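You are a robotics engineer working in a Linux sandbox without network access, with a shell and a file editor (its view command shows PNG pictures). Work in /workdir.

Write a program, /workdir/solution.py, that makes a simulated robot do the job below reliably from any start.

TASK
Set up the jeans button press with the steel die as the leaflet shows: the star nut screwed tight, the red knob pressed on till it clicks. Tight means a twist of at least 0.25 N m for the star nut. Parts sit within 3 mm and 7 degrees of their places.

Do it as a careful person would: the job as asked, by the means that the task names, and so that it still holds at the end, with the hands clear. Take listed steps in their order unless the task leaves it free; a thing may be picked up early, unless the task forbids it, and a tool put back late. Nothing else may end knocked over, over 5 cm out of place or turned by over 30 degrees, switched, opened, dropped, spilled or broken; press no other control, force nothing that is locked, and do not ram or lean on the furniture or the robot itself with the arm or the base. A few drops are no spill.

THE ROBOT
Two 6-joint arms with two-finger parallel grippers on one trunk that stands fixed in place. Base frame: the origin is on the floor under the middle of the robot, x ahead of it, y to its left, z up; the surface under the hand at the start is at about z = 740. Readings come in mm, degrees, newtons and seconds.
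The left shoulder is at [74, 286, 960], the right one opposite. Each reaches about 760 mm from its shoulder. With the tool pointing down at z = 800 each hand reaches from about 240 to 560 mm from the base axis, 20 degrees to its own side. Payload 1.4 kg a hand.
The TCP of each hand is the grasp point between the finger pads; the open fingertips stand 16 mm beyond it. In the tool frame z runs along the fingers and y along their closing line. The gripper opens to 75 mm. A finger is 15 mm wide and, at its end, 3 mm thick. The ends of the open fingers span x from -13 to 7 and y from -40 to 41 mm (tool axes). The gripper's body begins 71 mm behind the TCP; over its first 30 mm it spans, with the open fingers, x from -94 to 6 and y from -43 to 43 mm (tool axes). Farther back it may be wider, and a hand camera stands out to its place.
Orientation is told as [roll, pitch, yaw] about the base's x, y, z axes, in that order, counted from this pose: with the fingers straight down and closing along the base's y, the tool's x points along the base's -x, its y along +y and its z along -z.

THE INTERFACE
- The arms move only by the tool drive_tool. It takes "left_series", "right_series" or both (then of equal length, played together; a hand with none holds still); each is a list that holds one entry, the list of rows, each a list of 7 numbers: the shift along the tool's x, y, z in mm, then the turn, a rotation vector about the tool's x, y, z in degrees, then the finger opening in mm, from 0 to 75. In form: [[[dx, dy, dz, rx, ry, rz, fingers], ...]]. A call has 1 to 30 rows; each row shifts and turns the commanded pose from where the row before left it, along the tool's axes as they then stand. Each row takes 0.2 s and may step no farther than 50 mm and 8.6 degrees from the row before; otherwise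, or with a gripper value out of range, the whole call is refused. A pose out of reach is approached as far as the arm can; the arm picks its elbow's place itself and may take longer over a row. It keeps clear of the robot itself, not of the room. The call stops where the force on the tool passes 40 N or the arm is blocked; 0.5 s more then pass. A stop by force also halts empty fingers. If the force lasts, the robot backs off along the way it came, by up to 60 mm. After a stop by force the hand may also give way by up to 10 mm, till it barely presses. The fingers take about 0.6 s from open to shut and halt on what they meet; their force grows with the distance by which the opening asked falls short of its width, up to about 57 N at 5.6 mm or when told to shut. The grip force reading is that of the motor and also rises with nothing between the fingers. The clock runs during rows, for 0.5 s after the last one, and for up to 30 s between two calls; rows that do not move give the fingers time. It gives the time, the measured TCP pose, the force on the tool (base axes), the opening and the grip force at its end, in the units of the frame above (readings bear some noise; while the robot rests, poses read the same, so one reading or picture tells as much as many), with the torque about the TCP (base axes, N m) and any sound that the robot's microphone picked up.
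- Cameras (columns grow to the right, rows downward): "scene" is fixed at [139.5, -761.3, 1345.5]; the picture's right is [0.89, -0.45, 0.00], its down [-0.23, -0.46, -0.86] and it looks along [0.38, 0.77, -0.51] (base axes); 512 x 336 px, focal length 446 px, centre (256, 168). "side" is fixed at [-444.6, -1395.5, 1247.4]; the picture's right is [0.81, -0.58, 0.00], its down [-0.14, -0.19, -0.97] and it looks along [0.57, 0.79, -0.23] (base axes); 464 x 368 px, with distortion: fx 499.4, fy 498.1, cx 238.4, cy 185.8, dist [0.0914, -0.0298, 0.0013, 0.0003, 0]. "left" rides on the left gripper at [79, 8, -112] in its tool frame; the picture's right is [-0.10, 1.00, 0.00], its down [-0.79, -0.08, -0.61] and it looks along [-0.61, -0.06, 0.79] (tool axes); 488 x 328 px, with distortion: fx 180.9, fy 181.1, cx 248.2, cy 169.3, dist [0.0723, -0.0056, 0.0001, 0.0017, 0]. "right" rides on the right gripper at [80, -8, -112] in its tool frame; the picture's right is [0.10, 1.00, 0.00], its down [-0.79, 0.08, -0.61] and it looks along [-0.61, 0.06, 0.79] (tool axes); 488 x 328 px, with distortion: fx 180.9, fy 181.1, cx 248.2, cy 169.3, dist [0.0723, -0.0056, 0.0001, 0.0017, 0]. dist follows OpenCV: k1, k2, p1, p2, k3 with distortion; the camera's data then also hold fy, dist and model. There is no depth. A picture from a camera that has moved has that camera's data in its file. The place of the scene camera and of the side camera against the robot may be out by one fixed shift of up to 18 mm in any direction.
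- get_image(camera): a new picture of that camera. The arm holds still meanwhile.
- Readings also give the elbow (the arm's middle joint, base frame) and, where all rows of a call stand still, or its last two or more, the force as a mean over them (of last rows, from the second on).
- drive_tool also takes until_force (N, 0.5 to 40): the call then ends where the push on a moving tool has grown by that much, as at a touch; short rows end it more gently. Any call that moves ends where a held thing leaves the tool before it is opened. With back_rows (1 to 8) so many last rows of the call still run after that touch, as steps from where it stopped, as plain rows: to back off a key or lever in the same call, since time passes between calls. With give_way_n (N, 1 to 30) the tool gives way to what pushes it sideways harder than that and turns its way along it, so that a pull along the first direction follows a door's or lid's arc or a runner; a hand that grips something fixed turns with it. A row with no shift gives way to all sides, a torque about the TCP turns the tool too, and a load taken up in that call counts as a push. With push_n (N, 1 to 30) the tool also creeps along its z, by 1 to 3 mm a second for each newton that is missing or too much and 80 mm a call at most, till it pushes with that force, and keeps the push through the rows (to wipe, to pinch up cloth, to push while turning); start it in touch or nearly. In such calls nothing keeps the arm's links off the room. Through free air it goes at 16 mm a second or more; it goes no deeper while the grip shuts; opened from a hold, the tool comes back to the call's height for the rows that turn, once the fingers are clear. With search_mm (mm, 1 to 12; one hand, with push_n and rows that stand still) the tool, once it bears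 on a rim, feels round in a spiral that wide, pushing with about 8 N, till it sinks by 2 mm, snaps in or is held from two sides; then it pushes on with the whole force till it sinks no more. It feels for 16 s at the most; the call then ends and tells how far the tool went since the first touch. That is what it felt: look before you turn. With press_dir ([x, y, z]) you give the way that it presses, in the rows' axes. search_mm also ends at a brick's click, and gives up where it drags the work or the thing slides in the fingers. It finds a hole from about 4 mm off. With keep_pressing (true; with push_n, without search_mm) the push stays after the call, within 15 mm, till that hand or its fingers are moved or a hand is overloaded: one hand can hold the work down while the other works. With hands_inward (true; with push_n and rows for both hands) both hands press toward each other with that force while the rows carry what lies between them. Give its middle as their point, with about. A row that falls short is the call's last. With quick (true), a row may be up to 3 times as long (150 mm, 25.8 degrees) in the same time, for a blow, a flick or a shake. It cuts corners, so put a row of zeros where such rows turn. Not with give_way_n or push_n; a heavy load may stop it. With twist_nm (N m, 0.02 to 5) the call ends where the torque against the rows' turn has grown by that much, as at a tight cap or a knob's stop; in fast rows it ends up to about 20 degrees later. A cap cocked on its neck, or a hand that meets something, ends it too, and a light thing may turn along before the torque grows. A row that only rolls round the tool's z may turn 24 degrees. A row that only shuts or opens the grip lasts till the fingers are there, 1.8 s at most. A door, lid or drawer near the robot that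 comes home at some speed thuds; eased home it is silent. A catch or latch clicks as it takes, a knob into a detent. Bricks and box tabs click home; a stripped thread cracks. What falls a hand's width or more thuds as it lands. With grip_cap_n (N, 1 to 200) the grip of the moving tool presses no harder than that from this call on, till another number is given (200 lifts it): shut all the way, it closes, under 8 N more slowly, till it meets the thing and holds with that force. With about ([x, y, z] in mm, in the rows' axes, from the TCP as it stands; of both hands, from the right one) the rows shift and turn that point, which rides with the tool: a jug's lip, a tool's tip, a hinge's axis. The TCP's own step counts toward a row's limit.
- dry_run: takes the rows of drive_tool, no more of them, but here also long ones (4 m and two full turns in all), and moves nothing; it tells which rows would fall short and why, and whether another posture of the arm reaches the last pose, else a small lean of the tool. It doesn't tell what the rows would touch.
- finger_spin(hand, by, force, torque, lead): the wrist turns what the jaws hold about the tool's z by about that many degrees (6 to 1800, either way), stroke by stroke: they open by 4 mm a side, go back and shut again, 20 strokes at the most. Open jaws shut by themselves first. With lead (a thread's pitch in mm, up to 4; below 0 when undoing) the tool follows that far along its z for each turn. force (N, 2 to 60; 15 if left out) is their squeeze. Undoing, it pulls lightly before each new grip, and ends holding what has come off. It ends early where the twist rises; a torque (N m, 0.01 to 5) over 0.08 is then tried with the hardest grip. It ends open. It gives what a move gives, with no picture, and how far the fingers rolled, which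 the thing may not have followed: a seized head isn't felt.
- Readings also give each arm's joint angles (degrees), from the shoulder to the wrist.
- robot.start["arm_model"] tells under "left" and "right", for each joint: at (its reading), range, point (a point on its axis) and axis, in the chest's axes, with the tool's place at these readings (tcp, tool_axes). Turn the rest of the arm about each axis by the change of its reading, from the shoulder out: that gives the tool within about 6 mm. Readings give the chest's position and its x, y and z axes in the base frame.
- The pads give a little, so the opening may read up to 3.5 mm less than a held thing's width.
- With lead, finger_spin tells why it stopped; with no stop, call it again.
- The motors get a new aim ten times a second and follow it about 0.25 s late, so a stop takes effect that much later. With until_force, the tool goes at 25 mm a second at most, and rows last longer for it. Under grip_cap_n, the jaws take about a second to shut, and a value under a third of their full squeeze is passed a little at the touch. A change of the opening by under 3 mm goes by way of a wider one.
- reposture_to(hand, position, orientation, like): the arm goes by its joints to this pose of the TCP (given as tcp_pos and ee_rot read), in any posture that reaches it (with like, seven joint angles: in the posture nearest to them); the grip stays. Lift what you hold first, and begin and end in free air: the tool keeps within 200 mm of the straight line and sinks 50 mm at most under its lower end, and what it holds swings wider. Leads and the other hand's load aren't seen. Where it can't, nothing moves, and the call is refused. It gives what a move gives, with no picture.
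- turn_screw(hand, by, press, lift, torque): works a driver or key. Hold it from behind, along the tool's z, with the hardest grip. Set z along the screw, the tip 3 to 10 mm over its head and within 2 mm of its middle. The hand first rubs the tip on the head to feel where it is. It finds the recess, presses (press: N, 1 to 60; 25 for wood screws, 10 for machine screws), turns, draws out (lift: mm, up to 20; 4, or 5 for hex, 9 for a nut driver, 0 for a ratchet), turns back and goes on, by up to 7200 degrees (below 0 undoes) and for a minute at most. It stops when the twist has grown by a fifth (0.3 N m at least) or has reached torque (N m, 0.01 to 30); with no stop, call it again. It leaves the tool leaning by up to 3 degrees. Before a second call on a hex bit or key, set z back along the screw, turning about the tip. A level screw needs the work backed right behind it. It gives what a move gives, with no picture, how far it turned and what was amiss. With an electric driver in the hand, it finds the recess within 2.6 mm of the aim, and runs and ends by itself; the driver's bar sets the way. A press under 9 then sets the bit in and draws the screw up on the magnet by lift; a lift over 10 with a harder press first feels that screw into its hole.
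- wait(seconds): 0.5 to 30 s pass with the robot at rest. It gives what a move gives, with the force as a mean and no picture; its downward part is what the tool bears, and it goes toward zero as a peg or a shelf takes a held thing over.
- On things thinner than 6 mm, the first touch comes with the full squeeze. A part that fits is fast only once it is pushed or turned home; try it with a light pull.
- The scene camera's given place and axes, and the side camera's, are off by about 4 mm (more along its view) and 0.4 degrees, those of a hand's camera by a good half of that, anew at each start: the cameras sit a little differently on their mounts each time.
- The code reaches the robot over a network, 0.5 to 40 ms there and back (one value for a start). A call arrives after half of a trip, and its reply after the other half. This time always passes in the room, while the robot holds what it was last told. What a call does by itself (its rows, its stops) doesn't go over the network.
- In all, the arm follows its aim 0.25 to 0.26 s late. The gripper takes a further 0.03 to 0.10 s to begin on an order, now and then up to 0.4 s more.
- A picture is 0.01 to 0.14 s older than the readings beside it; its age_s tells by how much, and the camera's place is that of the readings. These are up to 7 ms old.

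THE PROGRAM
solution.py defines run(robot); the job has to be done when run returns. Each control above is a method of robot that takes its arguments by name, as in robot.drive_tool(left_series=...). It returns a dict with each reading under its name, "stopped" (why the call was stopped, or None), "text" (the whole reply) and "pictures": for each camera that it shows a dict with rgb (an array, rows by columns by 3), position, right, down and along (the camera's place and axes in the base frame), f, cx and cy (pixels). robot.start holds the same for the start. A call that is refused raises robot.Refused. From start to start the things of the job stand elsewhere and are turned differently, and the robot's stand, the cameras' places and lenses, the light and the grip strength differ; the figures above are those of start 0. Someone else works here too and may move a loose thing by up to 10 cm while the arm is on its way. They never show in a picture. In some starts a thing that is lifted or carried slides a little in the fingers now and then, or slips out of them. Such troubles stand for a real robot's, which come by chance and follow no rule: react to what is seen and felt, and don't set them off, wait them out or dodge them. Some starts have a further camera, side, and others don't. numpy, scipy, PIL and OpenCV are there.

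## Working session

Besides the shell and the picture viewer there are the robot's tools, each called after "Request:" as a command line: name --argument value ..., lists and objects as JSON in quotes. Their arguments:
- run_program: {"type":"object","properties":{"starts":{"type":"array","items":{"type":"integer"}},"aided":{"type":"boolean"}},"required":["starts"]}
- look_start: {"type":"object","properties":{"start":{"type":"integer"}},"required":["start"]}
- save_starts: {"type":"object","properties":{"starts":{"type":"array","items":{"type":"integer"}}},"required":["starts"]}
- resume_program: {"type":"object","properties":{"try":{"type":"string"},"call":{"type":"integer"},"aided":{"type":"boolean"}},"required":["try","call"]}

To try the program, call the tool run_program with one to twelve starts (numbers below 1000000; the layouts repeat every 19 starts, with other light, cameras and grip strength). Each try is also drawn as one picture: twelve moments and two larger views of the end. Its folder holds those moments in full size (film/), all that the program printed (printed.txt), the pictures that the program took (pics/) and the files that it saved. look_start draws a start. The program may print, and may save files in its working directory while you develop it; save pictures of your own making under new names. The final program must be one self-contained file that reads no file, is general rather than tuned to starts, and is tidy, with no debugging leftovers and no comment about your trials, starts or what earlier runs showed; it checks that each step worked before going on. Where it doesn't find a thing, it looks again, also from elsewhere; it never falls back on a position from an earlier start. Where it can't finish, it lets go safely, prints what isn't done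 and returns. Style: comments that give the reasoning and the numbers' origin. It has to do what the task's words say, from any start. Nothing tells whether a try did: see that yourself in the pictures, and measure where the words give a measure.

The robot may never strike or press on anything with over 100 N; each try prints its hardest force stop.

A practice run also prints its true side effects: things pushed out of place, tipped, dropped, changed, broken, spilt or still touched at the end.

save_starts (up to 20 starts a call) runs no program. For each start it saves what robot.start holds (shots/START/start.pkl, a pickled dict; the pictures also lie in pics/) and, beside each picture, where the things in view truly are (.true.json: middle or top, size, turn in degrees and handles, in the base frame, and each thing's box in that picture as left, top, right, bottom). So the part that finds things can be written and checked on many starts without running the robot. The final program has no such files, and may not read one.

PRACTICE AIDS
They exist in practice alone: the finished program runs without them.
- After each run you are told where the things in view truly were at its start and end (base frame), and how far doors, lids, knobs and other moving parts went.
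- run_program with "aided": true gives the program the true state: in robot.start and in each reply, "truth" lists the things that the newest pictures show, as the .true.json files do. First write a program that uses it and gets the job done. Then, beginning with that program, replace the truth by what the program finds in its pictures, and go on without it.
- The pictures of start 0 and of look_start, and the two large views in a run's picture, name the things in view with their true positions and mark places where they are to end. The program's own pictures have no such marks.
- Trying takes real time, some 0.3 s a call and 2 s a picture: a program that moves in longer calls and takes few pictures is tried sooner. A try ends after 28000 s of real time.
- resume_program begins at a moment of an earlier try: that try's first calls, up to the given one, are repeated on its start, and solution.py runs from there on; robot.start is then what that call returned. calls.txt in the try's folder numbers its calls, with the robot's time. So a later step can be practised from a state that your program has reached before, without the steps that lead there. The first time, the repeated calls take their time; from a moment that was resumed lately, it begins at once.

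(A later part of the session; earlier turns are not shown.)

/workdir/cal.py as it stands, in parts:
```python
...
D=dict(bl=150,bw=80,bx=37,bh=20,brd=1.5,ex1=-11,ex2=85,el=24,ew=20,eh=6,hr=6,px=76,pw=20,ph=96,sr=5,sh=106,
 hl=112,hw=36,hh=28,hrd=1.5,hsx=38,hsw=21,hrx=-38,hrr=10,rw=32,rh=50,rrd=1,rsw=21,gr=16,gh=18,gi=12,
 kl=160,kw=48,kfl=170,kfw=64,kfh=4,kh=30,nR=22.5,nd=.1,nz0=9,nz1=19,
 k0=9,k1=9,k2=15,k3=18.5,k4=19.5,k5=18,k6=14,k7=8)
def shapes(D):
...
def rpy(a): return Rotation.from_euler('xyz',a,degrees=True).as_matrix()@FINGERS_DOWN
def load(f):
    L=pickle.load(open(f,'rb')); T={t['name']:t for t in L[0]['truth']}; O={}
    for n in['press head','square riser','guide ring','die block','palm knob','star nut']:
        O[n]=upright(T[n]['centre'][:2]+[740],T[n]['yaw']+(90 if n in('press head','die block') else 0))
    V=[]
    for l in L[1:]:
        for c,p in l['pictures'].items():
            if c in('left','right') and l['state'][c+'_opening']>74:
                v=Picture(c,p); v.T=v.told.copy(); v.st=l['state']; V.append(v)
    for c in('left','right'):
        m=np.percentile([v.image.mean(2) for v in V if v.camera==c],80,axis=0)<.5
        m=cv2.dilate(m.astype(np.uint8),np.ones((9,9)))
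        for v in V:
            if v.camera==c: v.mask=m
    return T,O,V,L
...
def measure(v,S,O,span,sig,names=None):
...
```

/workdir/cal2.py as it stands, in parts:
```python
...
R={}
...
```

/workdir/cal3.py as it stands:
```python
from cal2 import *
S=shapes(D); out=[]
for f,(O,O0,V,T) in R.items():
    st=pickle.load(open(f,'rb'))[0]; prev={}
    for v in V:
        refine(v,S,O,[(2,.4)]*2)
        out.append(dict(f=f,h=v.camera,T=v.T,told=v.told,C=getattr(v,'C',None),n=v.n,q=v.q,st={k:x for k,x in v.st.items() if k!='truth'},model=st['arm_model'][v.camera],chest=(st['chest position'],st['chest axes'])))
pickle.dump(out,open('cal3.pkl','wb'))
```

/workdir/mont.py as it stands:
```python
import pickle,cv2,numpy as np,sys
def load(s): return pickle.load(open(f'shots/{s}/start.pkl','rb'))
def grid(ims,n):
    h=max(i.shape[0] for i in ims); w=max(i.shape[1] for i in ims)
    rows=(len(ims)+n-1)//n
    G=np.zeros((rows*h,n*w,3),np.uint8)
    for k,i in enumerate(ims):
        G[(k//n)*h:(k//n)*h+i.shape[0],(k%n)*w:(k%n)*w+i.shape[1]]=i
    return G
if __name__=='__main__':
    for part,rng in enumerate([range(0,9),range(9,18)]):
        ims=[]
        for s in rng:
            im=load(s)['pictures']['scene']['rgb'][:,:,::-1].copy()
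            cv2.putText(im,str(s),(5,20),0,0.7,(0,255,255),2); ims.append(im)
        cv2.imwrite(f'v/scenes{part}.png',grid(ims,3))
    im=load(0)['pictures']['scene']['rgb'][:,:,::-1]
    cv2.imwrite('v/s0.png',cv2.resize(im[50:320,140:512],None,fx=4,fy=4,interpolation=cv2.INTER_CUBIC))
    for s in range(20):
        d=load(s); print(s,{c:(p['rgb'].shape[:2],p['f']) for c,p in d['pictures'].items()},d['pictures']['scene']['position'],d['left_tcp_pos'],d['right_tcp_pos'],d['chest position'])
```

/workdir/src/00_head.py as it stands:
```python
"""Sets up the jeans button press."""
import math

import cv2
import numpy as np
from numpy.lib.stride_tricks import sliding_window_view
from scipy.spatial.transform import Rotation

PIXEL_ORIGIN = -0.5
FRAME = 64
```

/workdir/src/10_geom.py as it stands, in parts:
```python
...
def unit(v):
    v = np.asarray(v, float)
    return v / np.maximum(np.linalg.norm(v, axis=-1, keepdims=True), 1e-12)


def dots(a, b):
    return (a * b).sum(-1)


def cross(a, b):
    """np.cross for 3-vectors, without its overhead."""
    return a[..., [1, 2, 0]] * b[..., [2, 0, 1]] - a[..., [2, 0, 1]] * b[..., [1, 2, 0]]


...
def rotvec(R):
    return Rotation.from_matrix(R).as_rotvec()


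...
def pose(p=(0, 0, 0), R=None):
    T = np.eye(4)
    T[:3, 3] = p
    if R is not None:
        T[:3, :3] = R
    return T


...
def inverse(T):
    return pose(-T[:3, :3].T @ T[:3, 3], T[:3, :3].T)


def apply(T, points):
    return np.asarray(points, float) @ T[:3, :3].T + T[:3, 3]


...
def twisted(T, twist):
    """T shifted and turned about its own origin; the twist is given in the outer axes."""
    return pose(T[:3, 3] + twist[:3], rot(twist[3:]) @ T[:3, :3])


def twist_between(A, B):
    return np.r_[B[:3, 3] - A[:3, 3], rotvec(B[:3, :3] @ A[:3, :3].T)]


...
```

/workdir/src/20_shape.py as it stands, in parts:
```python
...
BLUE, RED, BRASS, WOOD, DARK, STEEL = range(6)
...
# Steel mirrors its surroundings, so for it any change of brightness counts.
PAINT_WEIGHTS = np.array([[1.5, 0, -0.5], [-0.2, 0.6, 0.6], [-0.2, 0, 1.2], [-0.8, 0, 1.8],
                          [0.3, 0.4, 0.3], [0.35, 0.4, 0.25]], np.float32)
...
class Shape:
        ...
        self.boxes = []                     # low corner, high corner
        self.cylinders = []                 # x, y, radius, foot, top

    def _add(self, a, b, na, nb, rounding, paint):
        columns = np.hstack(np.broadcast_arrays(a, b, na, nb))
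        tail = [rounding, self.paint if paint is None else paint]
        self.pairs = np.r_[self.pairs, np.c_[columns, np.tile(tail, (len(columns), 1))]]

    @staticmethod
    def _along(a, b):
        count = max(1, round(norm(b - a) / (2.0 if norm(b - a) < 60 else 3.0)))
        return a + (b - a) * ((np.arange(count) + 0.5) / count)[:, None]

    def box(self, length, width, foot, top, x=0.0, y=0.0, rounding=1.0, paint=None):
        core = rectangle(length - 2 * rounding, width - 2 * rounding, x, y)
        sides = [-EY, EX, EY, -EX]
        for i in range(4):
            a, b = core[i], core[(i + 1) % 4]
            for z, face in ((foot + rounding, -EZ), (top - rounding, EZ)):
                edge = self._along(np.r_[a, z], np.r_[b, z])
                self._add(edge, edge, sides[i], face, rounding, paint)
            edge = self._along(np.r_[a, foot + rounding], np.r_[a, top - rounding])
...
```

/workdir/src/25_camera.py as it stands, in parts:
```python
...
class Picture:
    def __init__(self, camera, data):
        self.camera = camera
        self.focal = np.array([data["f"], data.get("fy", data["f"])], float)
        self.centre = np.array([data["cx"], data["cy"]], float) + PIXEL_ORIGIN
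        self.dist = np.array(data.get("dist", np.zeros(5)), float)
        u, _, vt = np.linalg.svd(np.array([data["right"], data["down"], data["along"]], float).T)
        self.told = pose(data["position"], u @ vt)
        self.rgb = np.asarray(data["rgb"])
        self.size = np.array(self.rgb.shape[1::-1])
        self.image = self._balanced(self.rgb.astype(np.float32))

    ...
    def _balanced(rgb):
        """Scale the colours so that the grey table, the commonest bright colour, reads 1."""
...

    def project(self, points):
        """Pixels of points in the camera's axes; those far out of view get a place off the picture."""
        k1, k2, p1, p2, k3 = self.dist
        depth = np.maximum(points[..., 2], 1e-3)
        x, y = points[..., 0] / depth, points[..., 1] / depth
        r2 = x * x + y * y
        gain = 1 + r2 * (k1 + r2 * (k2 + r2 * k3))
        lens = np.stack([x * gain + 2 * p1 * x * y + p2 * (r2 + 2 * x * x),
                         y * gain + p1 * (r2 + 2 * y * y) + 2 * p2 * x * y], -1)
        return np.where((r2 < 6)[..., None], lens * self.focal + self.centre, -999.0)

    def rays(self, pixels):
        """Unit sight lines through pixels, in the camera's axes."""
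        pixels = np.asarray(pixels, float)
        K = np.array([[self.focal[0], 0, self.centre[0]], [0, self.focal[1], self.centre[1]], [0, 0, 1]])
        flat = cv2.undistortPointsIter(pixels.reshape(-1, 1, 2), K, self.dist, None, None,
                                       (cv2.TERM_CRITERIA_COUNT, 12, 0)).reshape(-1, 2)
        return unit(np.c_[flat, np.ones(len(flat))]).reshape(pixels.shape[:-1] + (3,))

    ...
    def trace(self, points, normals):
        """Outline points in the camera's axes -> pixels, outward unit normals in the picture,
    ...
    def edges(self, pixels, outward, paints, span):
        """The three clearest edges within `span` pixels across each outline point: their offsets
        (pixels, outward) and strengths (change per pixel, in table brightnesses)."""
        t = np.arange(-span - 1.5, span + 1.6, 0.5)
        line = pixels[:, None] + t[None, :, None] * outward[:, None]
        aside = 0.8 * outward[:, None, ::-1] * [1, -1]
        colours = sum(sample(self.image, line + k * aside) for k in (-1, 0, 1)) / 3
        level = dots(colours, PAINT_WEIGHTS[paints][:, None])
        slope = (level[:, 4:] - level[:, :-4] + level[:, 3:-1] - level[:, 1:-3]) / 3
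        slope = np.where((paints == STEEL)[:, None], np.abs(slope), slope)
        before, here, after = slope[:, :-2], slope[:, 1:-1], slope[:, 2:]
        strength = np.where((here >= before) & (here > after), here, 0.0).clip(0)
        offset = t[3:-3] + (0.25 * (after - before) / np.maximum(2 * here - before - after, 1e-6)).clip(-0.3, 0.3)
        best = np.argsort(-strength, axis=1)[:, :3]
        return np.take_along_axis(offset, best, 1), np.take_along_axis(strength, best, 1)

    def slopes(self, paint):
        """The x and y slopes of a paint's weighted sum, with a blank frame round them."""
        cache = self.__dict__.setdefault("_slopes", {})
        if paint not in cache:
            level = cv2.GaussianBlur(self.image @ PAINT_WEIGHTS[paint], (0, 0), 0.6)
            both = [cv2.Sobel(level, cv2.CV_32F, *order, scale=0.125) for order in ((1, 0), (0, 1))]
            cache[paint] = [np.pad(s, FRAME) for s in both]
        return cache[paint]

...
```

```bash
cd /workdir; python3 cal4.py "[['off','mount','base',w] for w in ('scale','sag','dir','play','len','sin')]+[['off','mount','base','sag','dir',w] for w in ('scale','play','len','sin')]" | paste - - | cut -c1-170;  python3 cal4.py "[['off','mount','base','sag','dir','len']]" 1
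```

```text
['off', 'mount', 'base', 'scale']	   rms [0.82 0.79 0.55 0.13 0.16 0.12] mad [0.72 0.74 0.51 0.1  0.12 0.13]
['off', 'mount', 'base', 'sag']	   rms [0.99 0.81 0.55 0.14 0.17 0.14] mad [0.74 0.82 0.51 0.11 0.12 0.16]
['off', 'mount', 'base', 'dir']	   rms [0.85 0.7  0.68 0.15 0.19 0.09] mad [0.71 0.54 0.61 0.13 0.15 0.08]
['off', 'mount', 'base', 'play']	   rms [0.99 0.9  0.62 0.14 0.19 0.14] mad [0.87 0.9  0.6  0.11 0.13 0.16]
['off', 'mount', 'base', 'len']	   rms [1.01 0.88 0.64 0.16 0.21 0.14] mad [0.94 0.9  0.64 0.14 0.17 0.16]
['off', 'mount', 'base', 'sin']	   rms [0.79 0.78 0.52 0.13 0.15 0.11] mad [0.67 0.71 0.5  0.11 0.12 0.12]
['off', 'mount', 'base', 'sag', 'dir', 'scale']	   rms [0.71 0.59 0.5  0.12 0.15 0.08] mad [0.51 0.48 0.45 0.09 0.1  0.07]
['off', 'mount', 'base', 'sag', 'dir', 'play']	   rms [0.77 0.61 0.5  0.12 0.15 0.08] mad [0.53 0.48 0.48 0.09 0.1  0.08]
['off', 'mount', 'base', 'sag', 'dir', 'len']	   rms [0.71 0.59 0.49 0.12 0.15 0.08] mad [0.56 0.47 0.47 0.09 0.1  0.07]
['off', 'mount', 'base', 'sag', 'dir', 'sin']	   rms [0.7  0.59 0.49 0.12 0.15 0.07] mad [0.47 0.46 0.43 0.09 0.1  0.06]
['off', 'mount', 'base', 'sag', 'dir', 'len']
0 l 26 [-0.2 -0.4 -0.3  0.9 -1.5  0.9 -2.8 -0.6  4.7 -0.1 -0.2  0.3  4.1  2.  -2.4  0.5 -0.2  0.2  0.   0.   0.4  0.4 -0.1  0.   0.1  0.  -0.1 -0.1 -0.5  0.1]
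0 r 25 [ 0.1  0.8 -0.2 -0.2  0.6  1.  -2.   0.3  3.2 -0.  -0.3  1.   2.6 -1.  -2.8  0.1 -1.6  0.1  0.1  0.1  0.4  1.6 -0.1 -0.  -0.  -0.  -0.   0.  -0.4 -0.3]
12 l 26 [ 0.1  0.7  0.6 -0.3  1.5 -2.4  0.2  1.8  1.4 -0.1 -0.2  0.1  0.9 -4.8 -2.5 -0.1 -1.2 -0.1  0.  -0.1  0.6  0.9 -0.1 -0.  -0.  -0.  -0.1 -0.   0.3  0.3]
12 r 22 [  0.   -0.4  -0.5  -6.    0.    0.2   2.1   0.   -6.2  -0.    0.1   0.5 -22.3  -2.    2.2  -0.3  -0.1   0.    0.    0.2  -0.1   0.2  -0.1  -0.   -0.   -0.   -0.   -0.1  -1.4  -0.3]
13 l 26 [-0.3  0.6  0.1  4.1 -1.7 -0.4 -2.2 -0.4  1.8  0.2 -0.1 -1.1 16.5  0.6 -2.8  0.4 -0.5  0.3  0.  -0.2  0.7  0.5 -0.1 -0.  -0.  -0.  -0.1 -0.1 -2.2 -1.1]
13 r 26 [  0.    0.1  -1.3  -2.5  -0.   -0.1   2.6  -0.8  -5.1  -0.1  -0.    0.3 -11.3  -2.4  -0.9   0.3  -0.7   0.    0.1   0.3   0.1   1.4  -0.1  -0.   -0.   -0.   -0.   -0.   -0.1   0.6]
14 l 24 [ 0.4  0.4 -0.5  0.2  2.9  0.1 -1.7 -0.1  0.6  0.1 -0.3 -0.1  1.8 -1.  -2.3 -0.1 -1.2 -0.4  0.   0.1  0.6  0.9 -0.1  0.   0.1  0.  -0.  -0.  -0.6  0.3]
14 r 26 [-0.   0.8  0.9  0.9 -0.8  6.3 -1.   2.1 -0.4 -0.1 -0.3  1.8  6.9 -7.3 -4.   0.1 -1.7 -0.   0.  -0.   0.7  1.4 -0.1 -0.  -0.  -0.  -0.  -0.   0.4  0.5]
17 l 26 [-0.1  0.5 -0.5 -2.5 -0.5  0.1 -0.5  0.1 -3.  -0.  -0.2 -0.3 -8.7  2.2 -0.4  0.1 -0.7  0.1  0.   0.1  0.4  1.1 -0.1 -0.  -0.  -0.  -0.  -0.  -0.7 -1.5]
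17 r 26 [-0.2 -0.1  1.6 -0.6 -1.5 -2.8 -0.5 -0.9  4.3 -0.2 -0.  -0.4  2.3  0.5  1.9  0.1 -1.1 -0.2  0.1 -0.1  0.4  0.7 -0.1 -0.   0.  -0.  -0.1 -0.  -2.2  2. ]
5 l 25 [ 0.2 -0.2  1.   1.1  1.3 -1.1  1.   0.2 -2.2 -0.  -0.   0.4  6.4 -2.2 -2.2  0.2 -0.7 -0.2  0.1 -0.1  0.8  0.8 -0.1 -0.  -0.  -0.  -0.  -0.  -0.6  0.4]
5 r 25 [ 0.2  0.   2.1  0.9  0.9 -0.5  0.7 -0.3  0.3 -0.2 -0.3 -0.3  6.9  0.9 -0.7 -0.2 -1.   0.2  0.1 -0.3  0.7  1.1 -0.1 -0.1 -0.  -0.  -0.  -0.  -0.8  0.1]
   rms [0.71 0.59 0.49 0.12 0.15 0.08] mad [0.56 0.47 0.47 0.09 0.1  0.07]
```

```bash
cd /workdir; cat > t1.py <<'E'
from cal import *
L=pickle.load(open(glob.glob('runs/004*/log.pkl')[0],'rb')); ims=[]
P=[(l['state']['left_opening'],l['pictures']['left']) for l in L[1:] if 'left' in l['pictures']][6:]
for i in (13,4):
    o,p=P[i]; im=(255*(p['rgb'][:,:,::-1]/255.)**.5).astype(np.uint8); im=cv2.resize(im[130:328,100:430],None,fx=4,fy=4,interpolation=cv2.INTER_CUBIC); ims.append(im); print(o)
cv2.imwrite('v/a.png',grid(ims,1))
v=Picture('left',p); st=L[-1]['state']; print(inverse(pose(st['left_tcp_pos'],rpy(st['left_ee_rot'])))@v.told)
E
python3 t1.py
```

```text
74.7
29.9
[[  -0.1    -0.79   -0.61   80.47]
 [   1.     -0.08   -0.06    8.87]
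 [  -0.     -0.61    0.79 -112.12]
 [   0.      0.      0.      1.  ]]
```

View /workdir/v/a.png

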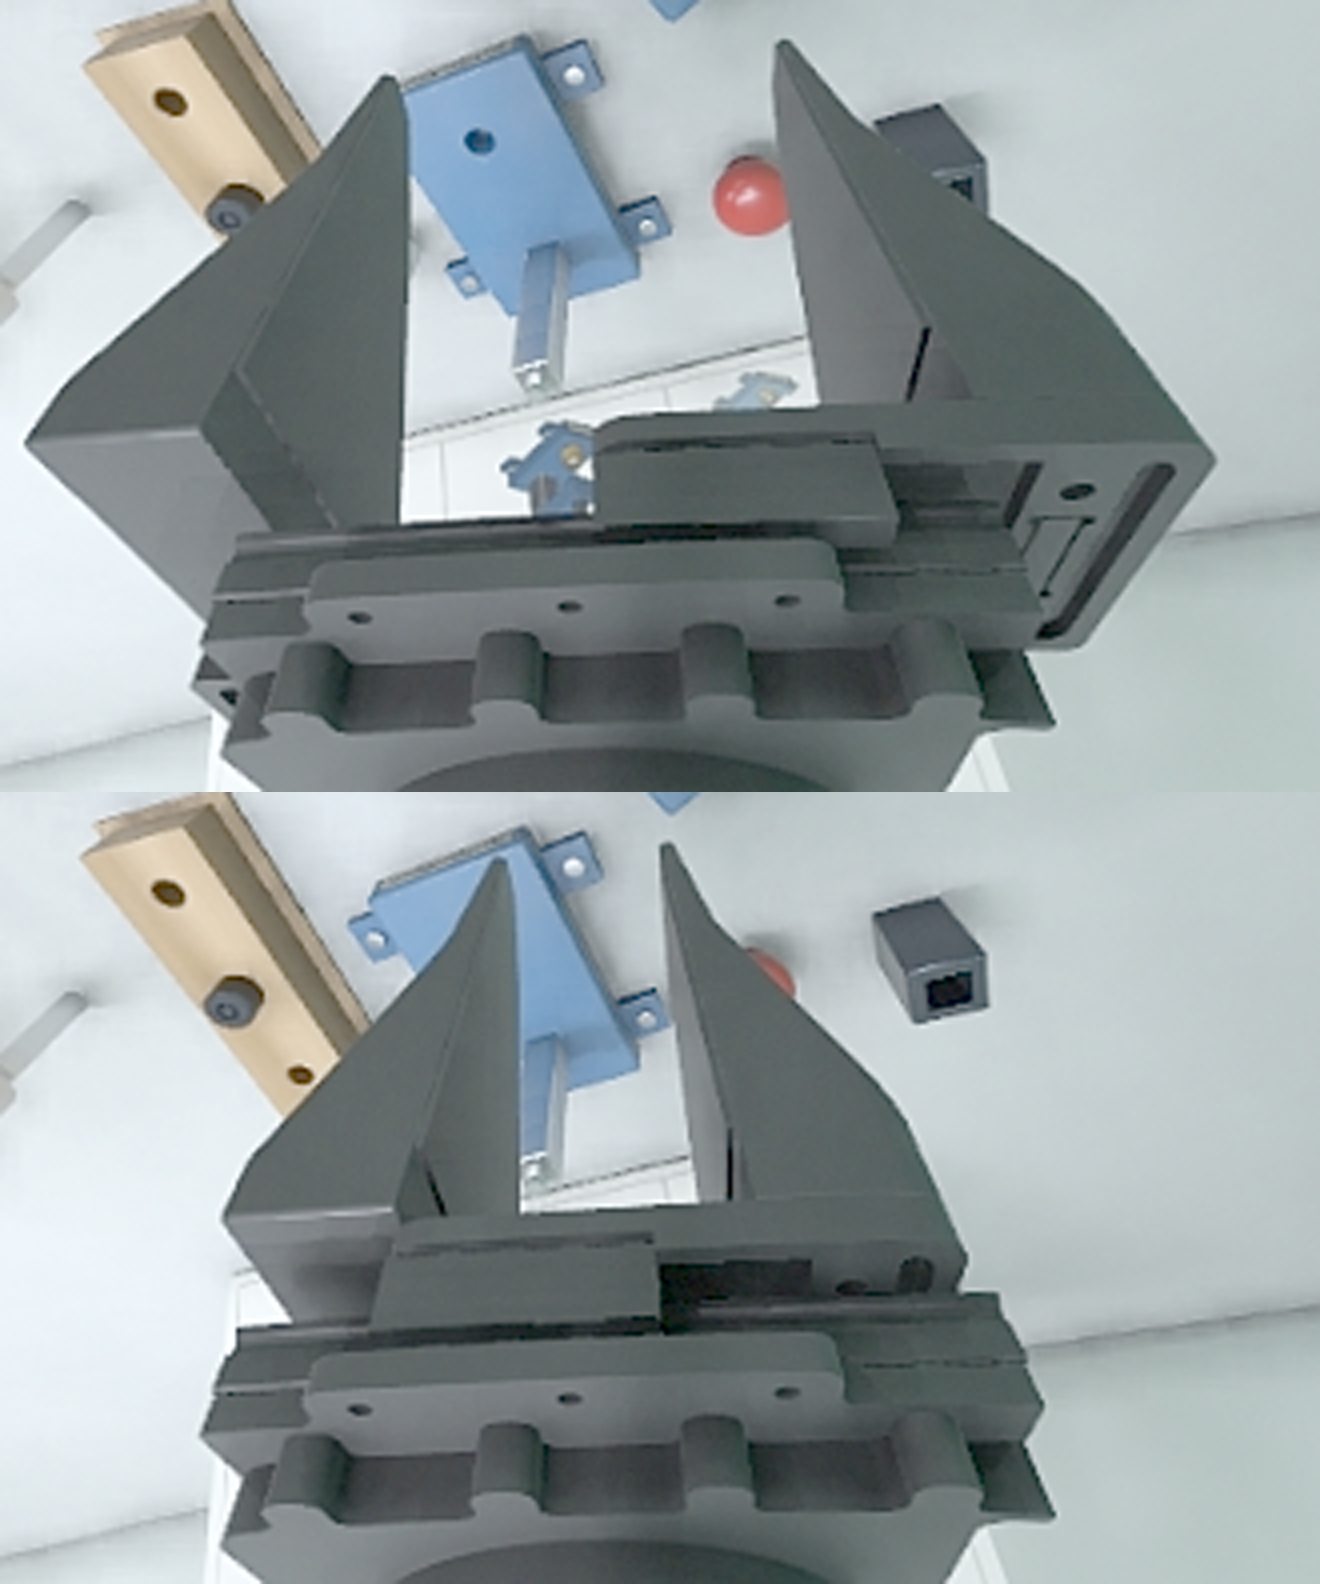

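```bash
cd /workdir; cat > t1.py <<'E'
from cal import *
L=pickle.load(open(glob.glob('runs/004*/log.pkl')[0],'rb')); p=L[-1]['pictures']['left']
v=Picture('left',p); st=L[-1]['state']; M=inverse(pose(st['left_tcp_pos'],rpy(st['left_ee_rot'])))@v.told
for n,s,a,b in [('tip',-1,(388,76),(498,859)),('tip',1,(785,41),(668,845)),('knee',-1,(325,150),(455,935)),('knee',1,(855,115),(715,920)),('sh',-1,(68,385),(255,1160)),('sh',1,(1105,305),(900,1110)),('corner',-1,(26,441),(223,1218)),('corner',1,(1217,459),(968,1255)),('in',-1,(243,372),(420,1150)),('in',1,(925,327),(730,1128)),('back',-1,(409,120),(514,905)),('back',1,(773,85),(662,890))]:
    A=np.zeros((3,3));B=np.zeros(3)
    for u,o in((a,74.7),((b[0],b[1]-792),29.9)):
        d=M[:3,:3]@v.rays((np.array(u)+.5)/4-.5+[100,130]); Q=np.eye(3)-np.outer(d,d); A+=Q; B+=Q@(M[:3,3]-s*o/2*EY)
    print(n,s,np.linalg.solve(A,B))
for s,a in((-1,(409,120)),(-1,(404,400)),(-1,(400,520)),(1,(773,85)),(1,(818,400))):
    d=M[:3,:3]@v.rays((np.array(a)+.5)/4-.5+[100,130]); print(s,M[:3,3]+d*(s*38.5-M[1,3])/d[1])
ims=[]
for s in range(10):
    d=pickle.load(open(f'shots/{s}/start.pkl','rb')); o=[]
    for h in('left','right'):
        v=Picture(h,d['pictures'][h]); M=inverse(pose(d[h+'_tcp_pos'],rpy(d[h+'_ee_rot'])))@v.told; o+=[M[:3,3],M[:3,2]*57.3]
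    print(s,*o,v.dist[:2],v.centre)
    ims.append(cv2.resize(d['pictures']['left']['rgb'][130:328,100:420,::-1],None,fx=1,fy=1))
cv2.imwrite('v/a.png',cv2.resize((255*(np.mean(ims,0)/255)**.6).astype(np.uint8),None,fx=2.5,fy=2.5,interpolation=cv2.INTER_CUBIC))
E
python3 t1.py
```

```text
tip -1 [ 7.77 -2.34 13.38]
tip 1 [ 8.72  1.68 11.72]
knee -1 [  9.56  -6.68 -13.48]
knee 1 [  9.3    7.21 -15.  ]
sh -1 [ 10.27 -23.96 -58.07]
sh 1 [  8.75  23.4  -55.18]
corner -1 [  8.74 -25.77 -64.33]
corner 1 [  6.82  24.47 -72.2 ]
in -1 [  7.03  -5.16 -55.83]
in 1 [  8.53   3.36 -56.66]
back -1 [-3.52 -1.   13.59]
back 1 [-1.67  0.14 12.23]
-1 [ -3.65 -38.5   14.08]
-1 [-36.68 -38.5  -31.25]
-1 [-48.09 -38.5  -47.73]
1 [-4.26 38.5  16.87]
1 [-40.98  38.5  -33.3 ]
0 [  80.83    7.53 -112.71] [-34.9   -3.4   45.32] [  79.81   -7.57 -112.76] [-34.91   3.44  45.31] [ 0.07 -0.01] [247.7 168.8]
1 [  79.39    8.72 -112.31] [-34.95  -3.45  45.28] [  79.3    -8.08 -112.38] [-34.94   3.43  45.28] [ 0.07 -0.01] [247.7 168.8]
2 [  78.03    8.13 -112.65] [-34.93  -3.35  45.3 ] [  79.     -7.88 -112.95] [-34.87   3.44  45.34] [ 0.07 -0.01] [247.7 168.8]
3 [  80.44    7.92 -112.66] [-34.82  -3.26  45.39] [  79.99   -7.55 -112.74] [-34.81   3.53  45.38] [ 0.07 -0.01] [247.7 168.8]
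4 [  78.4     7.23 -112.44] [-34.89  -3.44  45.32] [  79.11   -7.89 -112.54] [-34.92   3.41  45.3 ] [ 0.07 -0.01] [247.7 168.8]
5 [  78.72    7.68 -112.31] [-34.91  -3.33  45.32] [  79.     -7.92 -112.51] [-34.86   3.47  45.34] [ 0.07 -0.01] [247.7 168.8]
6 [  78.58    8.23 -112.42] [-34.95  -3.39  45.28] [  79.3    -7.88 -112.25] [-34.95   3.47  45.28] [ 0.07 -0.01] [247.7 168.8]
7 [  79.82    8.68 -112.36] [-34.9   -3.46  45.32] [  79.62   -7.55 -112.61] [-34.92   3.44  45.3 ] [ 0.07 -0.01] [247.7 168.8]
8 [  78.81    8.19 -112.29] [-34.95  -3.42  45.27] [  78.9    -7.82 -112.3 ] [-34.92   3.46  45.3 ] [ 0.07 -0.01] [247.7 168.8]
9 [  80.54    7.9  -112.28] [-34.88  -3.38  45.34] [  79.94   -7.51 -112.69] [-34.9    3.5   45.31] [ 0.07 -0.01] [247.7 168.8]
```

View /workdir/v/a.png

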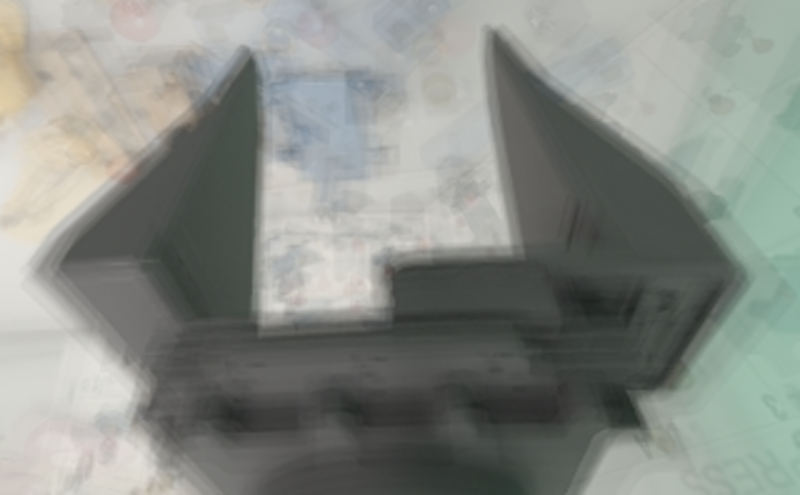

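```bash
cd /workdir; sed -i 's/PIXEL_ORIGIN = -0.5/PIXEL_ORIGIN = -0.28/' src/00_head.py; python3 - <<'E'
import pickle
d=pickle.load(open('cal2.pkl','rb')); d['INT'][:2]-=.22; pickle.dump(d,open('cal2.pkl','wb'))
E
cat > t1.py <<'E'
from cal2 import *
D.update(bl=145,bw=80,bh=20,hl=112,hw=36,hh=28,rw=32,rh=52,gr=16,gh=18,bx=37.5)
S=shapes(D)
for f,(O,O0,V,T) in R.items():
  for h in('left','right'):
    o=[]
    for g in(1,1.5,2.2):
        acc={n:[0,1e-9] for n in O}
        for v in V[::2]:
            if v.camera!=h: continue
            im=v.image; v.image=im**np.float32(g)
            for m,Pw,G,r,w,P,N in measure(v,S,O,2,1): acc[m][0]+=w@r; acc[m][1]+=w.sum()
            v.image=im
        o.append(np.array([a/b for a,b in acc.values()]))
    print(f[9:-8],h[0],*o)
print(list(O))
E
python3 t1.py
```

```text
start0 l [-0.19 -0.12 -0.12  0.01  0.16  0.05 -0.12] [-0.12 -0.07 -0.01  0.08  0.27  0.12 -0.04] [-0.04 -0.01  0.11  0.18  0.42  0.2   0.05]
start0 r [-0.21 -0.36 -0.07 -0.03 -0.06 -0.1  -0.15] [-0.07 -0.19  0.07  0.08  0.13  0.04 -0.02] [ 0.11 -0.03  0.23  0.24  0.37  0.24  0.16]
start12 l [-0.25 -0.35 -0.21 -0.04 -0.2  -0.06 -0.17] [-0.12 -0.2  -0.02  0.1   0.03  0.07 -0.04] [ 0.04 -0.04  0.19  0.29  0.3   0.24  0.12]
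start12 r [-0.27 -0.38 -0.4  -0.08 -0.12 -0.09 -0.2 ] [-0.11 -0.21 -0.15  0.06  0.09  0.07 -0.06] [ 0.09 -0.02  0.1   0.25  0.37  0.27  0.11]
start13 l [-0.05 -0.1  -0.23  0.05  0.13  0.11 -0.07] [-0.   -0.05 -0.12  0.11  0.22  0.16 -0.02] [0.07 0.   0.01 0.21 0.34 0.23 0.06]
start13 r [-0.13 -0.2  -0.38  0.05  0.02  0.07 -0.11] [-0.03 -0.1  -0.23  0.13  0.16  0.15 -0.02] [ 0.1   0.01 -0.06  0.25  0.35  0.25  0.1 ]
start14 l [-0.16 -0.44 -0.31 -0.03  0.09 -0.05 -0.12] [-0.05 -0.3  -0.13  0.09  0.28  0.07 -0.01] [ 0.1  -0.15  0.08  0.24  0.47  0.23  0.14]
start14 r [-0.18 -0.33 -0.41 -0.04 -0.01 -0.01 -0.17] [-0.04 -0.19 -0.19  0.09  0.18  0.13 -0.03] [ 0.13 -0.05  0.05  0.26  0.41  0.3   0.14]
start17 l [-0.03 -0.1  -0.05  0.06  0.16  0.02 -0.04] [ 0.03 -0.05  0.03  0.12  0.26  0.07  0.01] [0.12 0.   0.13 0.22 0.39 0.14 0.09]
start17 r [-0.03 -0.13 -0.2   0.04  0.1   0.04 -0.06] [ 0.03 -0.08 -0.1   0.1   0.2   0.1  -0.  ] [ 0.1  -0.03  0.02  0.2   0.34  0.18  0.08]
start5 l [-0.04 -0.31 -0.1   0.03 -0.06  0.06 -0.09] [ 0.06 -0.25 -0.01  0.11  0.04  0.12 -0.01] [ 0.18 -0.18  0.11  0.21  0.16  0.2   0.09]
start5 r [-0.15 -0.35 -0.45 -0.05 -0.23  0.01 -0.19] [ 0.03 -0.18 -0.18  0.09 -0.02  0.17 -0.03] [0.26 0.01 0.09 0.29 0.2  0.36 0.18]
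['press head', 'square riser', 'guide ring', 'die block', 'palm knob', 'star nut', 'base']
```

```bash
cd /workdir; python3 - <<'E'
s=open('src/25_camera.py').read()
s=s.replace("self.image = self._balanced(self.rgb.astype(np.float32))","self.image = self._balanced(self.rgb.astype(np.float32)) ** np.float32(GAMMA)")
s=s.replace("""        strength = np.where((here >= before) & (here > after), here, 0.0).clip(0)
""","""        strength = np.where((here >= before) & (here > after), here, 0.0).clip(0)
        strength = strength * self._evener(colours[:, 3:-3])
""")
s=s.replace("""            cache[paint] = [np.pad(s, FRAME) for s in both]""","""            evener = self._evener(cv2.GaussianBlur(self.image, (0, 0), 1.0))
            cache[paint] = [np.pad(s * evener, FRAME) for s in both]""")
s=s.replace("""    def project(self""","""    @staticmethod
    def _evener(colours):
        \"\"\"Undoes GAMMA for the strength of an edge, so that edges in the shade count too.\"\"\"
        return (colours.mean(-1).clip(0) + 0.02) ** (1 / GAMMA - 1) / GAMMA

    def project(self""")
open('src/25_camera.py','w').write(s)
s=open('src/20_shape.py').read()
s=s.replace("[[1.5, 0, -0.5], [-0.2, 0.6, 0.6], [-0.2, 0, 1.2], [-0.8, 0, 1.8],","[[1.25, 0, -0.25], [-0.1, 0.55, 0.55], [-0.1, 0, 1.1], [-0.4, 0, 1.4],")
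open('src/20_shape.py','w').write(s)
open('src/00_head.py','a').write("GAMMA = 1.7\n\n")
s=open('cal.py').read().replace("80,axis=0)<.5","80,axis=0)<.3"); open('cal.py','w').write(s)
E
cat > cal5.py <<'E'
from cal import *
from scipy.optimize import least_squares
def nominal(h):
    s=1 if h=='left' else -1
    return pose([79.3,7.9*s,-112.5],rot(EZ*s*5.67*DEG)@rot(-EY*37.75*DEG)@np.array([[0,-1,0],[1,0,0],[0,0,1.]]))
G={}
for f in glob.glob('runs/00[34]*/log.pkl'):
    L=pickle.load(open(f,'rb'))
    for h in('left','right'):
        P=[(l['state'][h+'_opening'],l['pictures'][h],l['state']) for l in L if h in l['pictures']]
        Ms=np.array([twist_between(nominal(h),inverse(pose(st[h+'_tcp_pos'],rpy(st[h+'_ee_rot'])))@Picture(h,p).told)*[1,1,1,57,57,57] for o,p,st in P]); 
        if 'start1' in f: print(f[5:-8],h,Ms.mean(0),Ms.std(0)[:4])
        G[f,h]=[(o,Picture(h,p)) for o,p,_ in (P[-14:] if '004' in f else P[:-5:6]+P[-5:]) if o>15]
for s in range(20):
    d=pickle.load(open(f'shots/{s}/start.pkl','rb'))
    if s not in(0,5,12,13,14,17):
      for h in('left','right'): G[s,h]=[(75,Picture(h,d['pictures'][h]))]
V=np.array([[7.5,2.4,13],[9,7,-14],[9,23.7,-56.5],[9,25.3,-64],[-6,.2,10],[-42,2.5,-35],[7,.8,15],[7,1.6,15]])
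SEG=[(0,1,10,1),(1,2,16,1),(2,3,4,1),(4,5,16,-1),(6,7,2,1)]
def model(V,o):
    P=[];T=[]
    for s in(1,-1):
        for a,b,n,sg in SEG:
            if a==4 and o<35: continue
            f=np.linspace(.1,.9,n)[:,None]; W=(V+[0,o/2,0])*[1,s,1]; P.append(W[a]+(W[b]-W[a])*f); T.append(np.tile((W[b]-W[a])*s*sg,(n,1)))
    return np.vstack(P),np.vstack(T)
X={k:np.zeros(6) for k in G}; SG=np.array([1.3,1.3,3.5,.004,.004,.004])
for it,(span,sig) in enumerate([(14,6),(12,4),(8,3),(5,2),(4,1),(3,.7),(2,.5),(2,.4),(2,.4),(2,.4)]):
    HH=np.diag([1e4 if (i in(0,3,4,5) and j==2) or (i>5 and j<2) else .1 for i in range(8) for j in range(3)]); gg=np.zeros(24); back=[]; tot=[]
    for k,g in G.items():
        H=np.zeros((30,30)); b=np.zeros(30); H[24:,24:]=np.diag(SG**-2); b[24:]=-X[k]/SG**2
        for o,v in g:
            F=lambda V,x:inverse(nominal(k[1])@twisted(np.eye(4),x))
            P,T=model(V,o); A=F(V,X[k]); Pc=apply(A,P); N=unit(cross(T@A[:3,:3].T,Pc)); u,n,sc=v.trace(Pc,N)
            off,s=v.edges(u,n,np.full(len(u),DARK),span); j=(s*np.exp(-off**2/(8*sig**2))).argmax(1); i=np.arange(len(u)); r=off[i,j]; s=s[i,j]; w=s*s/(s*s+.01)/(1+(r/sig)**2)/sig**2
            J=np.array([dots(v.project(apply(F(V,X[k]+e[24:]),model(V+e[:24].reshape(8,3),o)[0]))-u,n)/1e-4 for e in np.eye(30)*1e-4]).T
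            H+=J.T@(J*w[:,None]); b+=J.T@(w*r); tot.append((w.mean()*sig**2,np.sqrt((w*r*r).sum()/w.sum())))
        K=np.linalg.solve(H[24:,24:],H[24:,:24]).T; HH+=H[:24,:24]-K@H[24:,:24]; gg+=b[:24]-K@b[24:]; back.append((k,H,b))
    d=np.linalg.solve(HH,gg)*(it>2); V=V+d.reshape(8,3); V[6:,2]=V[6:,2].mean()
    for k,H,b in back: X[k]+=np.linalg.solve(H[24:,24:],b[24:]-H[24:,:24]@d)
print(np.mean(tot,0)); print(V); A=np.array(list(X.values()))*[1,1,1,57,57,57]; print(A.mean(0),A.std(0))
for k in X:
    if '003' in str(k[0]): print(k[0][9:-8],k[1],nominal(k[1])[:3,:3]@X[k][:3],nominal(k[1])[:3,:3]@X[k][3:]*57)
pickle.dump(X,open('cal5.pkl','wb'))
E
export OMP_NUM_THREADS=1; (python3 cal2.py "[(2,.5),(2,.4),(2,.4),(2,.4),(2,.4)]" | tail -3 > c2.txt; python3 cal3.py) & python3 cal5.py; wait; cat c2.txt
```

```text
003_start12 left [ 0.77 -0.21 -0.14 -0.01  0.02 -0.  ] [0.6  0.82 0.27 0.03]
003_start12 right [ 0.2   0.3  -0.22 -0.01 -0.01  0.14] [0.34 0.21 0.16 0.05]
003_start17 left [ 0.34 -0.7  -0.    0.01 -0.   -0.01] [0.93 0.62 0.36 0.04]
003_start17 right [ 0.3   0.03 -0.23  0.02 -0.01  0.14] [0.22 0.28 0.2  0.04]
004_start13 left [ 0.92  0.79 -0.1  -0.03  0.01 -0.09] [0.69 0.39 0.13 0.04]
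004_start13 right [-0.52 -0.08 -0.02 -0.02 -0.03  0.05] [0.32 0.26 0.05 0.03]
003_start13 left [ 0.65  0.51 -0.35 -0.03  0.01 -0.09] [0.67 0.83 0.27 0.04]
003_start13 right [-0.09  0.35 -0.2  -0.03 -0.01  0.06] [0.37 0.32 0.17 0.04]
003_start14 left [-0.22 -0.9  -0.01 -0.   -0.03 -0.12] [0.84 0.66 0.3  0.06]
003_start14 right [ 0.3  -0.03 -0.3   0.03 -0.    0.02] [0.33 0.36 0.2  0.03]
[0.71 0.15]
[[  6.34   2.9   13.  ]
 [  6.27   7.57 -12.99]
 [  6.41  23.13 -50.47]
 [  9.98  21.79 -64.  ]
 [ -8.09  -0.51  10.  ]
 [-49.41   2.16 -35.  ]
 [  7.     0.8   12.63]
 [  7.     1.6   12.63]]
[-0.11 -0.08 -0.48 -0.01  0.04  0.04] [1.13 1.22 3.11 0.11 0.14 0.14]
start5 left [ 1.69 -0.49 -2.81] [-0.04  0.1  -0.01]
start5 right [ 0.27  0.06 -0.83] [-0.35 -0.06  0.08]
start12 left [0.47 1.53 1.59] [-0.12 -0.04  0.01]
start12 right [ 3.13 -1.04 -4.36] [-0.2   0.21  0.26]
start0 left [-2.64 -1.41  3.63] [-0.02 -0.08 -0.01]
start0 right [-1.74 -2.3   3.17] [-0.21 -0.07 -0.06]
start17 left [ 0.09  0.91 -3.87] [ 0.07 -0.12  0.07]
start17 right [ 0.63 -0.69  3.32] [-0.27  0.05 -0.05]
start13 left [-1.7   2.01  1.35] [ 0.21 -0.03  0.02]
start13 right [ 3.36 -1.46 -5.79] [-0.22  0.19  0.11]
start14 left [-1.21  0.09 -0.94] [ 0.17 -0.11  0.02]
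start14 right [ 0.62 -1.82 -0.81] [-0.18 -0.1   0.17]
4 [0.61 0.19] [ 0.01 -0.1   0.01]
{'bl': 144.7, 'bw': 79.8, 'bx': 37.4, 'bh': 19.9, 'brd': 2.2, 'ex1': -9.9, 'ex2': 85.0, 'el': 24.1, 'ew': 22.2, 'eh': 8.1, 'hr': 7.3, 'px': 76.0, 'pw': 17.7, 'ph': 97.0, 'sr': 4.8, 'sh': 105.1, 'hl': 111.5, 'hw': 35.7, 'hh': 28.1, 'hrd': 2.9, 'hsx': 37.9, 'hsw': 18.5, 'hrx': -37.9, 'hrr': 10.8, 'rw': 31.8, 'rh': 51.4, 'rrd': 2.5, 'rsw': 20.2, 'gr': 16.0, 'gh': 17.6, 'gi': 12, 'kl': 160.5, 'kw': 48.5, 'kfl': 169.8, 'kfw': 64.2, 'kfh': 3.7, 'kh': 30.4, 'nR': 22.8, 'nd': 0.1, 'nz0': 10.0, 'nz1': 19.7, 'k0': 11.8, 'k1': 11.7, 'k2': 17.2, 'k3': 19.1, 'k4': 19.5, 'k5': 18.9, 'k6': 15.3, 'k7': 5.6} 0.113
[(array([464.82, -19.94]), 0.05), (array([415.04, -20.33]), 0.01), (array([464.93, -20.1 ]), 0.01), (array([414.88,  30.29]), -0.05), (array([465.11,  30.22]), 0.02), (array([465.15, -20.03]), 0.01)]
```

```bash
cd /workdir; cat > cal6.py <<'E'
from cal4 import *
from scipy.optimize import least_squares
MX=pickle.load(open('cal5.pkl','rb'))
def nominal(h):
    s=1 if h=='left' else -1
    return pose([79.3,7.9*s,-112.5],rot(EZ*s*5.67*DEG)@rot(-EY*37.75*DEG)@np.array([[0,-1,0],[1,0,0],[0,0,1.]]))
for k,g in list(G.items())[:8]:
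    h=k[1]; A=np.vstack([np.c_[rpy(x['st'][h+'_ee_rot']),np.eye(3)] for x in g]); b=np.hstack([x['told'][:3,3]-x['st'][h+'_tcp_pos'] for x in g]); s=np.linalg.lstsq(A,b)[0]; print(k,s,(A@s-b).std().round(2),np.mean([rotvec(rpy(x['st'][h+'_ee_rot']).T@x['told'][:3,:3]@nominal(h)[:3,:3].T) for x in g],0)/DEG)
def tau(x):
    R=x['R']; com=[(x['P'][1]+x['P'][2])/2,(x['P'][2]+x['P'][3])/2,x['P'][3]*.5+x['P'][4]*.5,x['p']+R@[-44,0,-110]]; m=[1.2,.85,.46,1.]; own=[1,2,3,5]
    return np.array([sum(m[i]*9.81e-3*cross(com[i]-x['P'][j],-EZ)@x['X'][j] for i in range(4) if own[i]>=j) for j in range(6)])
for g in G.values():
    for x in g: x['tau']=tau(x)
names=dict(off=6,sag=6,dir=6,scale=6,base=6,mount=6,len=2,play=6); sl={}; i=0
for n,c in names.items(): sl[n]=slice(i,i+c); i+=c
N=i
def pred(x,t):
    M=nominal(x['h']); T=x['told']@twisted(np.eye(4),t[sl['mount']]*[1,1,1,DEG,DEG,DEG])
    d=(t[sl['off']]+t[sl['sag']]*(x['tau']-[0,7,4,0,0,0])+t[sl['dir']]*np.sign(x['qq']-x['prev'])+t[sl['scale']]*(x['qq']-[30,30,70,50,90,0])/100+t[sl['play']]*np.tanh(x['tau']/.1)*[0,0,0,1,1,0])*DEG
    for j in range(5,-1,-1): R=rot(x['X'][j]*d[j]); T=pose(x['P'][j]-R@x['P'][j],R)@T
    b=t[sl['base']]; R=rot(b[3:]*DEG); l=t[sl['len']]
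    return pose(x['P'][0]-R@x['P'][0]+b[:3]+l[0]*unit(x['P'][2]-x['P'][1])+l[1]*unit(x['P'][3]-x['P'][2]),R)@T
mu=np.zeros(N); sd=np.r_[[2]*6,[.5]*6,[.1]*6,[.5]*6,[8]*3,[.5]*3,[2]*3,[.2]*3,1,1,[.1]*6]; lin=[]
for k,g in G.items():
    Ws=[np.linalg.cholesky(np.linalg.inv(x['C']*.3+np.diag([.25**2]*3+[.0008**2]*3))).T for x in g]; m=MX[g[0]['f'],k[1]]/[1,1,1,DEG,DEG,DEG]
    f=lambda t:np.r_[np.hstack([W@twist_between(x['T'],pred(x,t)) for x,W in zip(g,Ws)]),(t[sl['mount']]-m)/[.4,.4,.4,.15,.15,.15],t/sd]
    r=least_squares(f,mu,max_nfev=5); lin.append((r.jac[:-N],r.jac[:-N]@r.x-r.fun[:-N]))
for it in range(300):
    Ts=[];Cs=[]
    for J,e in lin: C=np.linalg.inv(J.T@J+np.diag(sd**-2)); Ts.append(C@(J.T@e+mu/sd**2)); Cs.append(np.diag(C))
    mu=np.mean(Ts,0); sd=np.sqrt(np.var(Ts,0)+np.mean(Cs,0))
for n in sl: print(n,mu[sl[n]],sd[sl[n]])
for (k,g),t,(J,e) in zip(G.items(),Ts,lin):
    r=np.array([twist_between(x['T']@inverse(nominal(k[1])),pred(x,t)@inverse(nominal(k[1]))) for x in g]); print(k[0][5:],k[1][0],t[:6].round(1),t[sl['base']][:3].round(1),r.std(0)*[1,1,1,57,57,57],(J@t-e).std().round(2))
E
python3 cal6.py
```

```text
('start0', 'left') [  79.39    7.81 -112.12   -1.32   -0.41    0.44] 0.15 [-0.02  0.01 -0.09]
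('start0', 'right') [  79.49   -7.85 -111.92   -0.46    0.05    0.93] 0.16 [-0.01 -0.01  0.05]
('start12', 'left') [  79.5     7.8  -111.79   -1.19    0.25    0.68] 0.18 [-0.01  0.02 -0.  ]
('start12', 'right') [  79.52   -7.74 -112.05   -0.32    0.18    0.68] 0.16 [-0.01 -0.01  0.14]
('start13', 'left') [  79.51    7.8  -112.09   -0.6     1.29    0.52] 0.16 [-0.03  0.01 -0.1 ]
('start13', 'right') [  79.49   -7.79 -111.95   -0.03    0.43    0.86] 0.18 [-0.02 -0.01  0.06]
('start14', 'left') [  79.49    7.8  -112.16   -0.31   -1.39    0.38] 0.14 [-0.01 -0.03 -0.12]
('start14', 'right') [  79.54   -7.72 -111.72   -0.26   -0.45    1.01] 0.21 [0.03 0.   0.02]
off [ 0.06  0.49  0.15 -0.19  0.11  0.4 ] [0.19 0.35 0.38 2.31 1.33 2.7 ]
sag [ 0.    0.07 -0.04  0.25  0.27  0.06] [0.5  0.   0.06 0.14 0.06 0.5 ]
dir [-0.1  -0.02 -0.01 -0.02 -0.03 -0.03] [0.01 0.   0.   0.   0.01 0.01]
scale [-0.03 -0.01  0.02 -0.28 -0.04  0.  ] [0.01 0.02 0.01 0.02 0.14 0.03]
base [ 0.67 -1.17 -1.94  0.01 -0.86 -0.  ] [10.    2.77  1.47  0.19  0.42  0.33]
mount [-0.19  0.24 -0.06 -0.11  0.03  0.05] [1.25 1.25 3.35 0.12 0.1  0.07]
len [-0.78  0.3 ] [0.4  0.51]
play [0.   0.   0.   0.16 0.12 0.  ] [0.1  0.1  0.1  0.01 0.03 0.1 ]
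0 l [-0.1  0.   0.1  0.8 -1.4  0.5] [ 4.4  1.8 -2.2] [0.37 0.58 0.43 0.09 0.07 0.07] 1.24
0 r [ 0.1  1.   0.4 -0.2  0.6  2. ] [ 2.6 -0.9 -2.4] [0.41 0.61 0.58 0.13 0.08 0.06] 1.07
12 l [ 0.1  0.7  0.1 -0.2  1.5 -2.5] [ 1.3 -5.5 -2.7] [0.4  0.39 0.29 0.04 0.09 0.07] 0.94
12 r [ 0.1 -0.1  0.  -5.7  0.1  0.6] [-22.9  -1.8   1.3] [0.56 0.44 0.32 0.07 0.1  0.08] 1.12
13 l [-0.1  0.7 -0.5  4.1 -1.6  0.8] [16.8  1.2 -3.6] [0.64 0.34 0.41 0.13 0.22 0.07] 1.04
13 r [ 0.1  0.4 -0.2 -2.5 -0.   0.1] [-11.4  -1.8  -1.5] [0.35 0.43 0.48 0.09 0.1  0.07] 1.12
14 l [0.3 0.7 0.  0.3 2.9 0.2] [ 2.4 -0.9 -2.9] [0.42 0.41 0.41 0.19 0.11 0.07] 0.95
14 r [ 0.   0.8  0.7  0.9 -0.8  8.1] [ 7.3 -7.3 -3. ] [0.42 0.39 0.37 0.08 0.1  0.08] 1.12
17 l [ 0.   0.4 -0.2 -2.2 -0.5  0.4] [-8.9  2.5 -1.8] [0.52 0.43 0.38 0.08 0.13 0.11] 1.22
17 r [-0.1  0.8  0.6 -0.1 -1.5 -3.1] [ 2.6 -0.1 -0.4] [0.43 0.35 0.26 0.06 0.15 0.07] 1.14
5 l [ 0.1  0.2  0.4  1.3  1.3 -1.4] [ 6.7 -2.1 -2.1] [0.31 0.35 0.28 0.07 0.08 0.06] 0.86
5 r [ 0.2  0.3  0.6  1.1  0.9 -0.8] [ 7.3  0.9 -2. ] [0.42 0.41 0.48 0.06 0.09 0.07] 1.09
```

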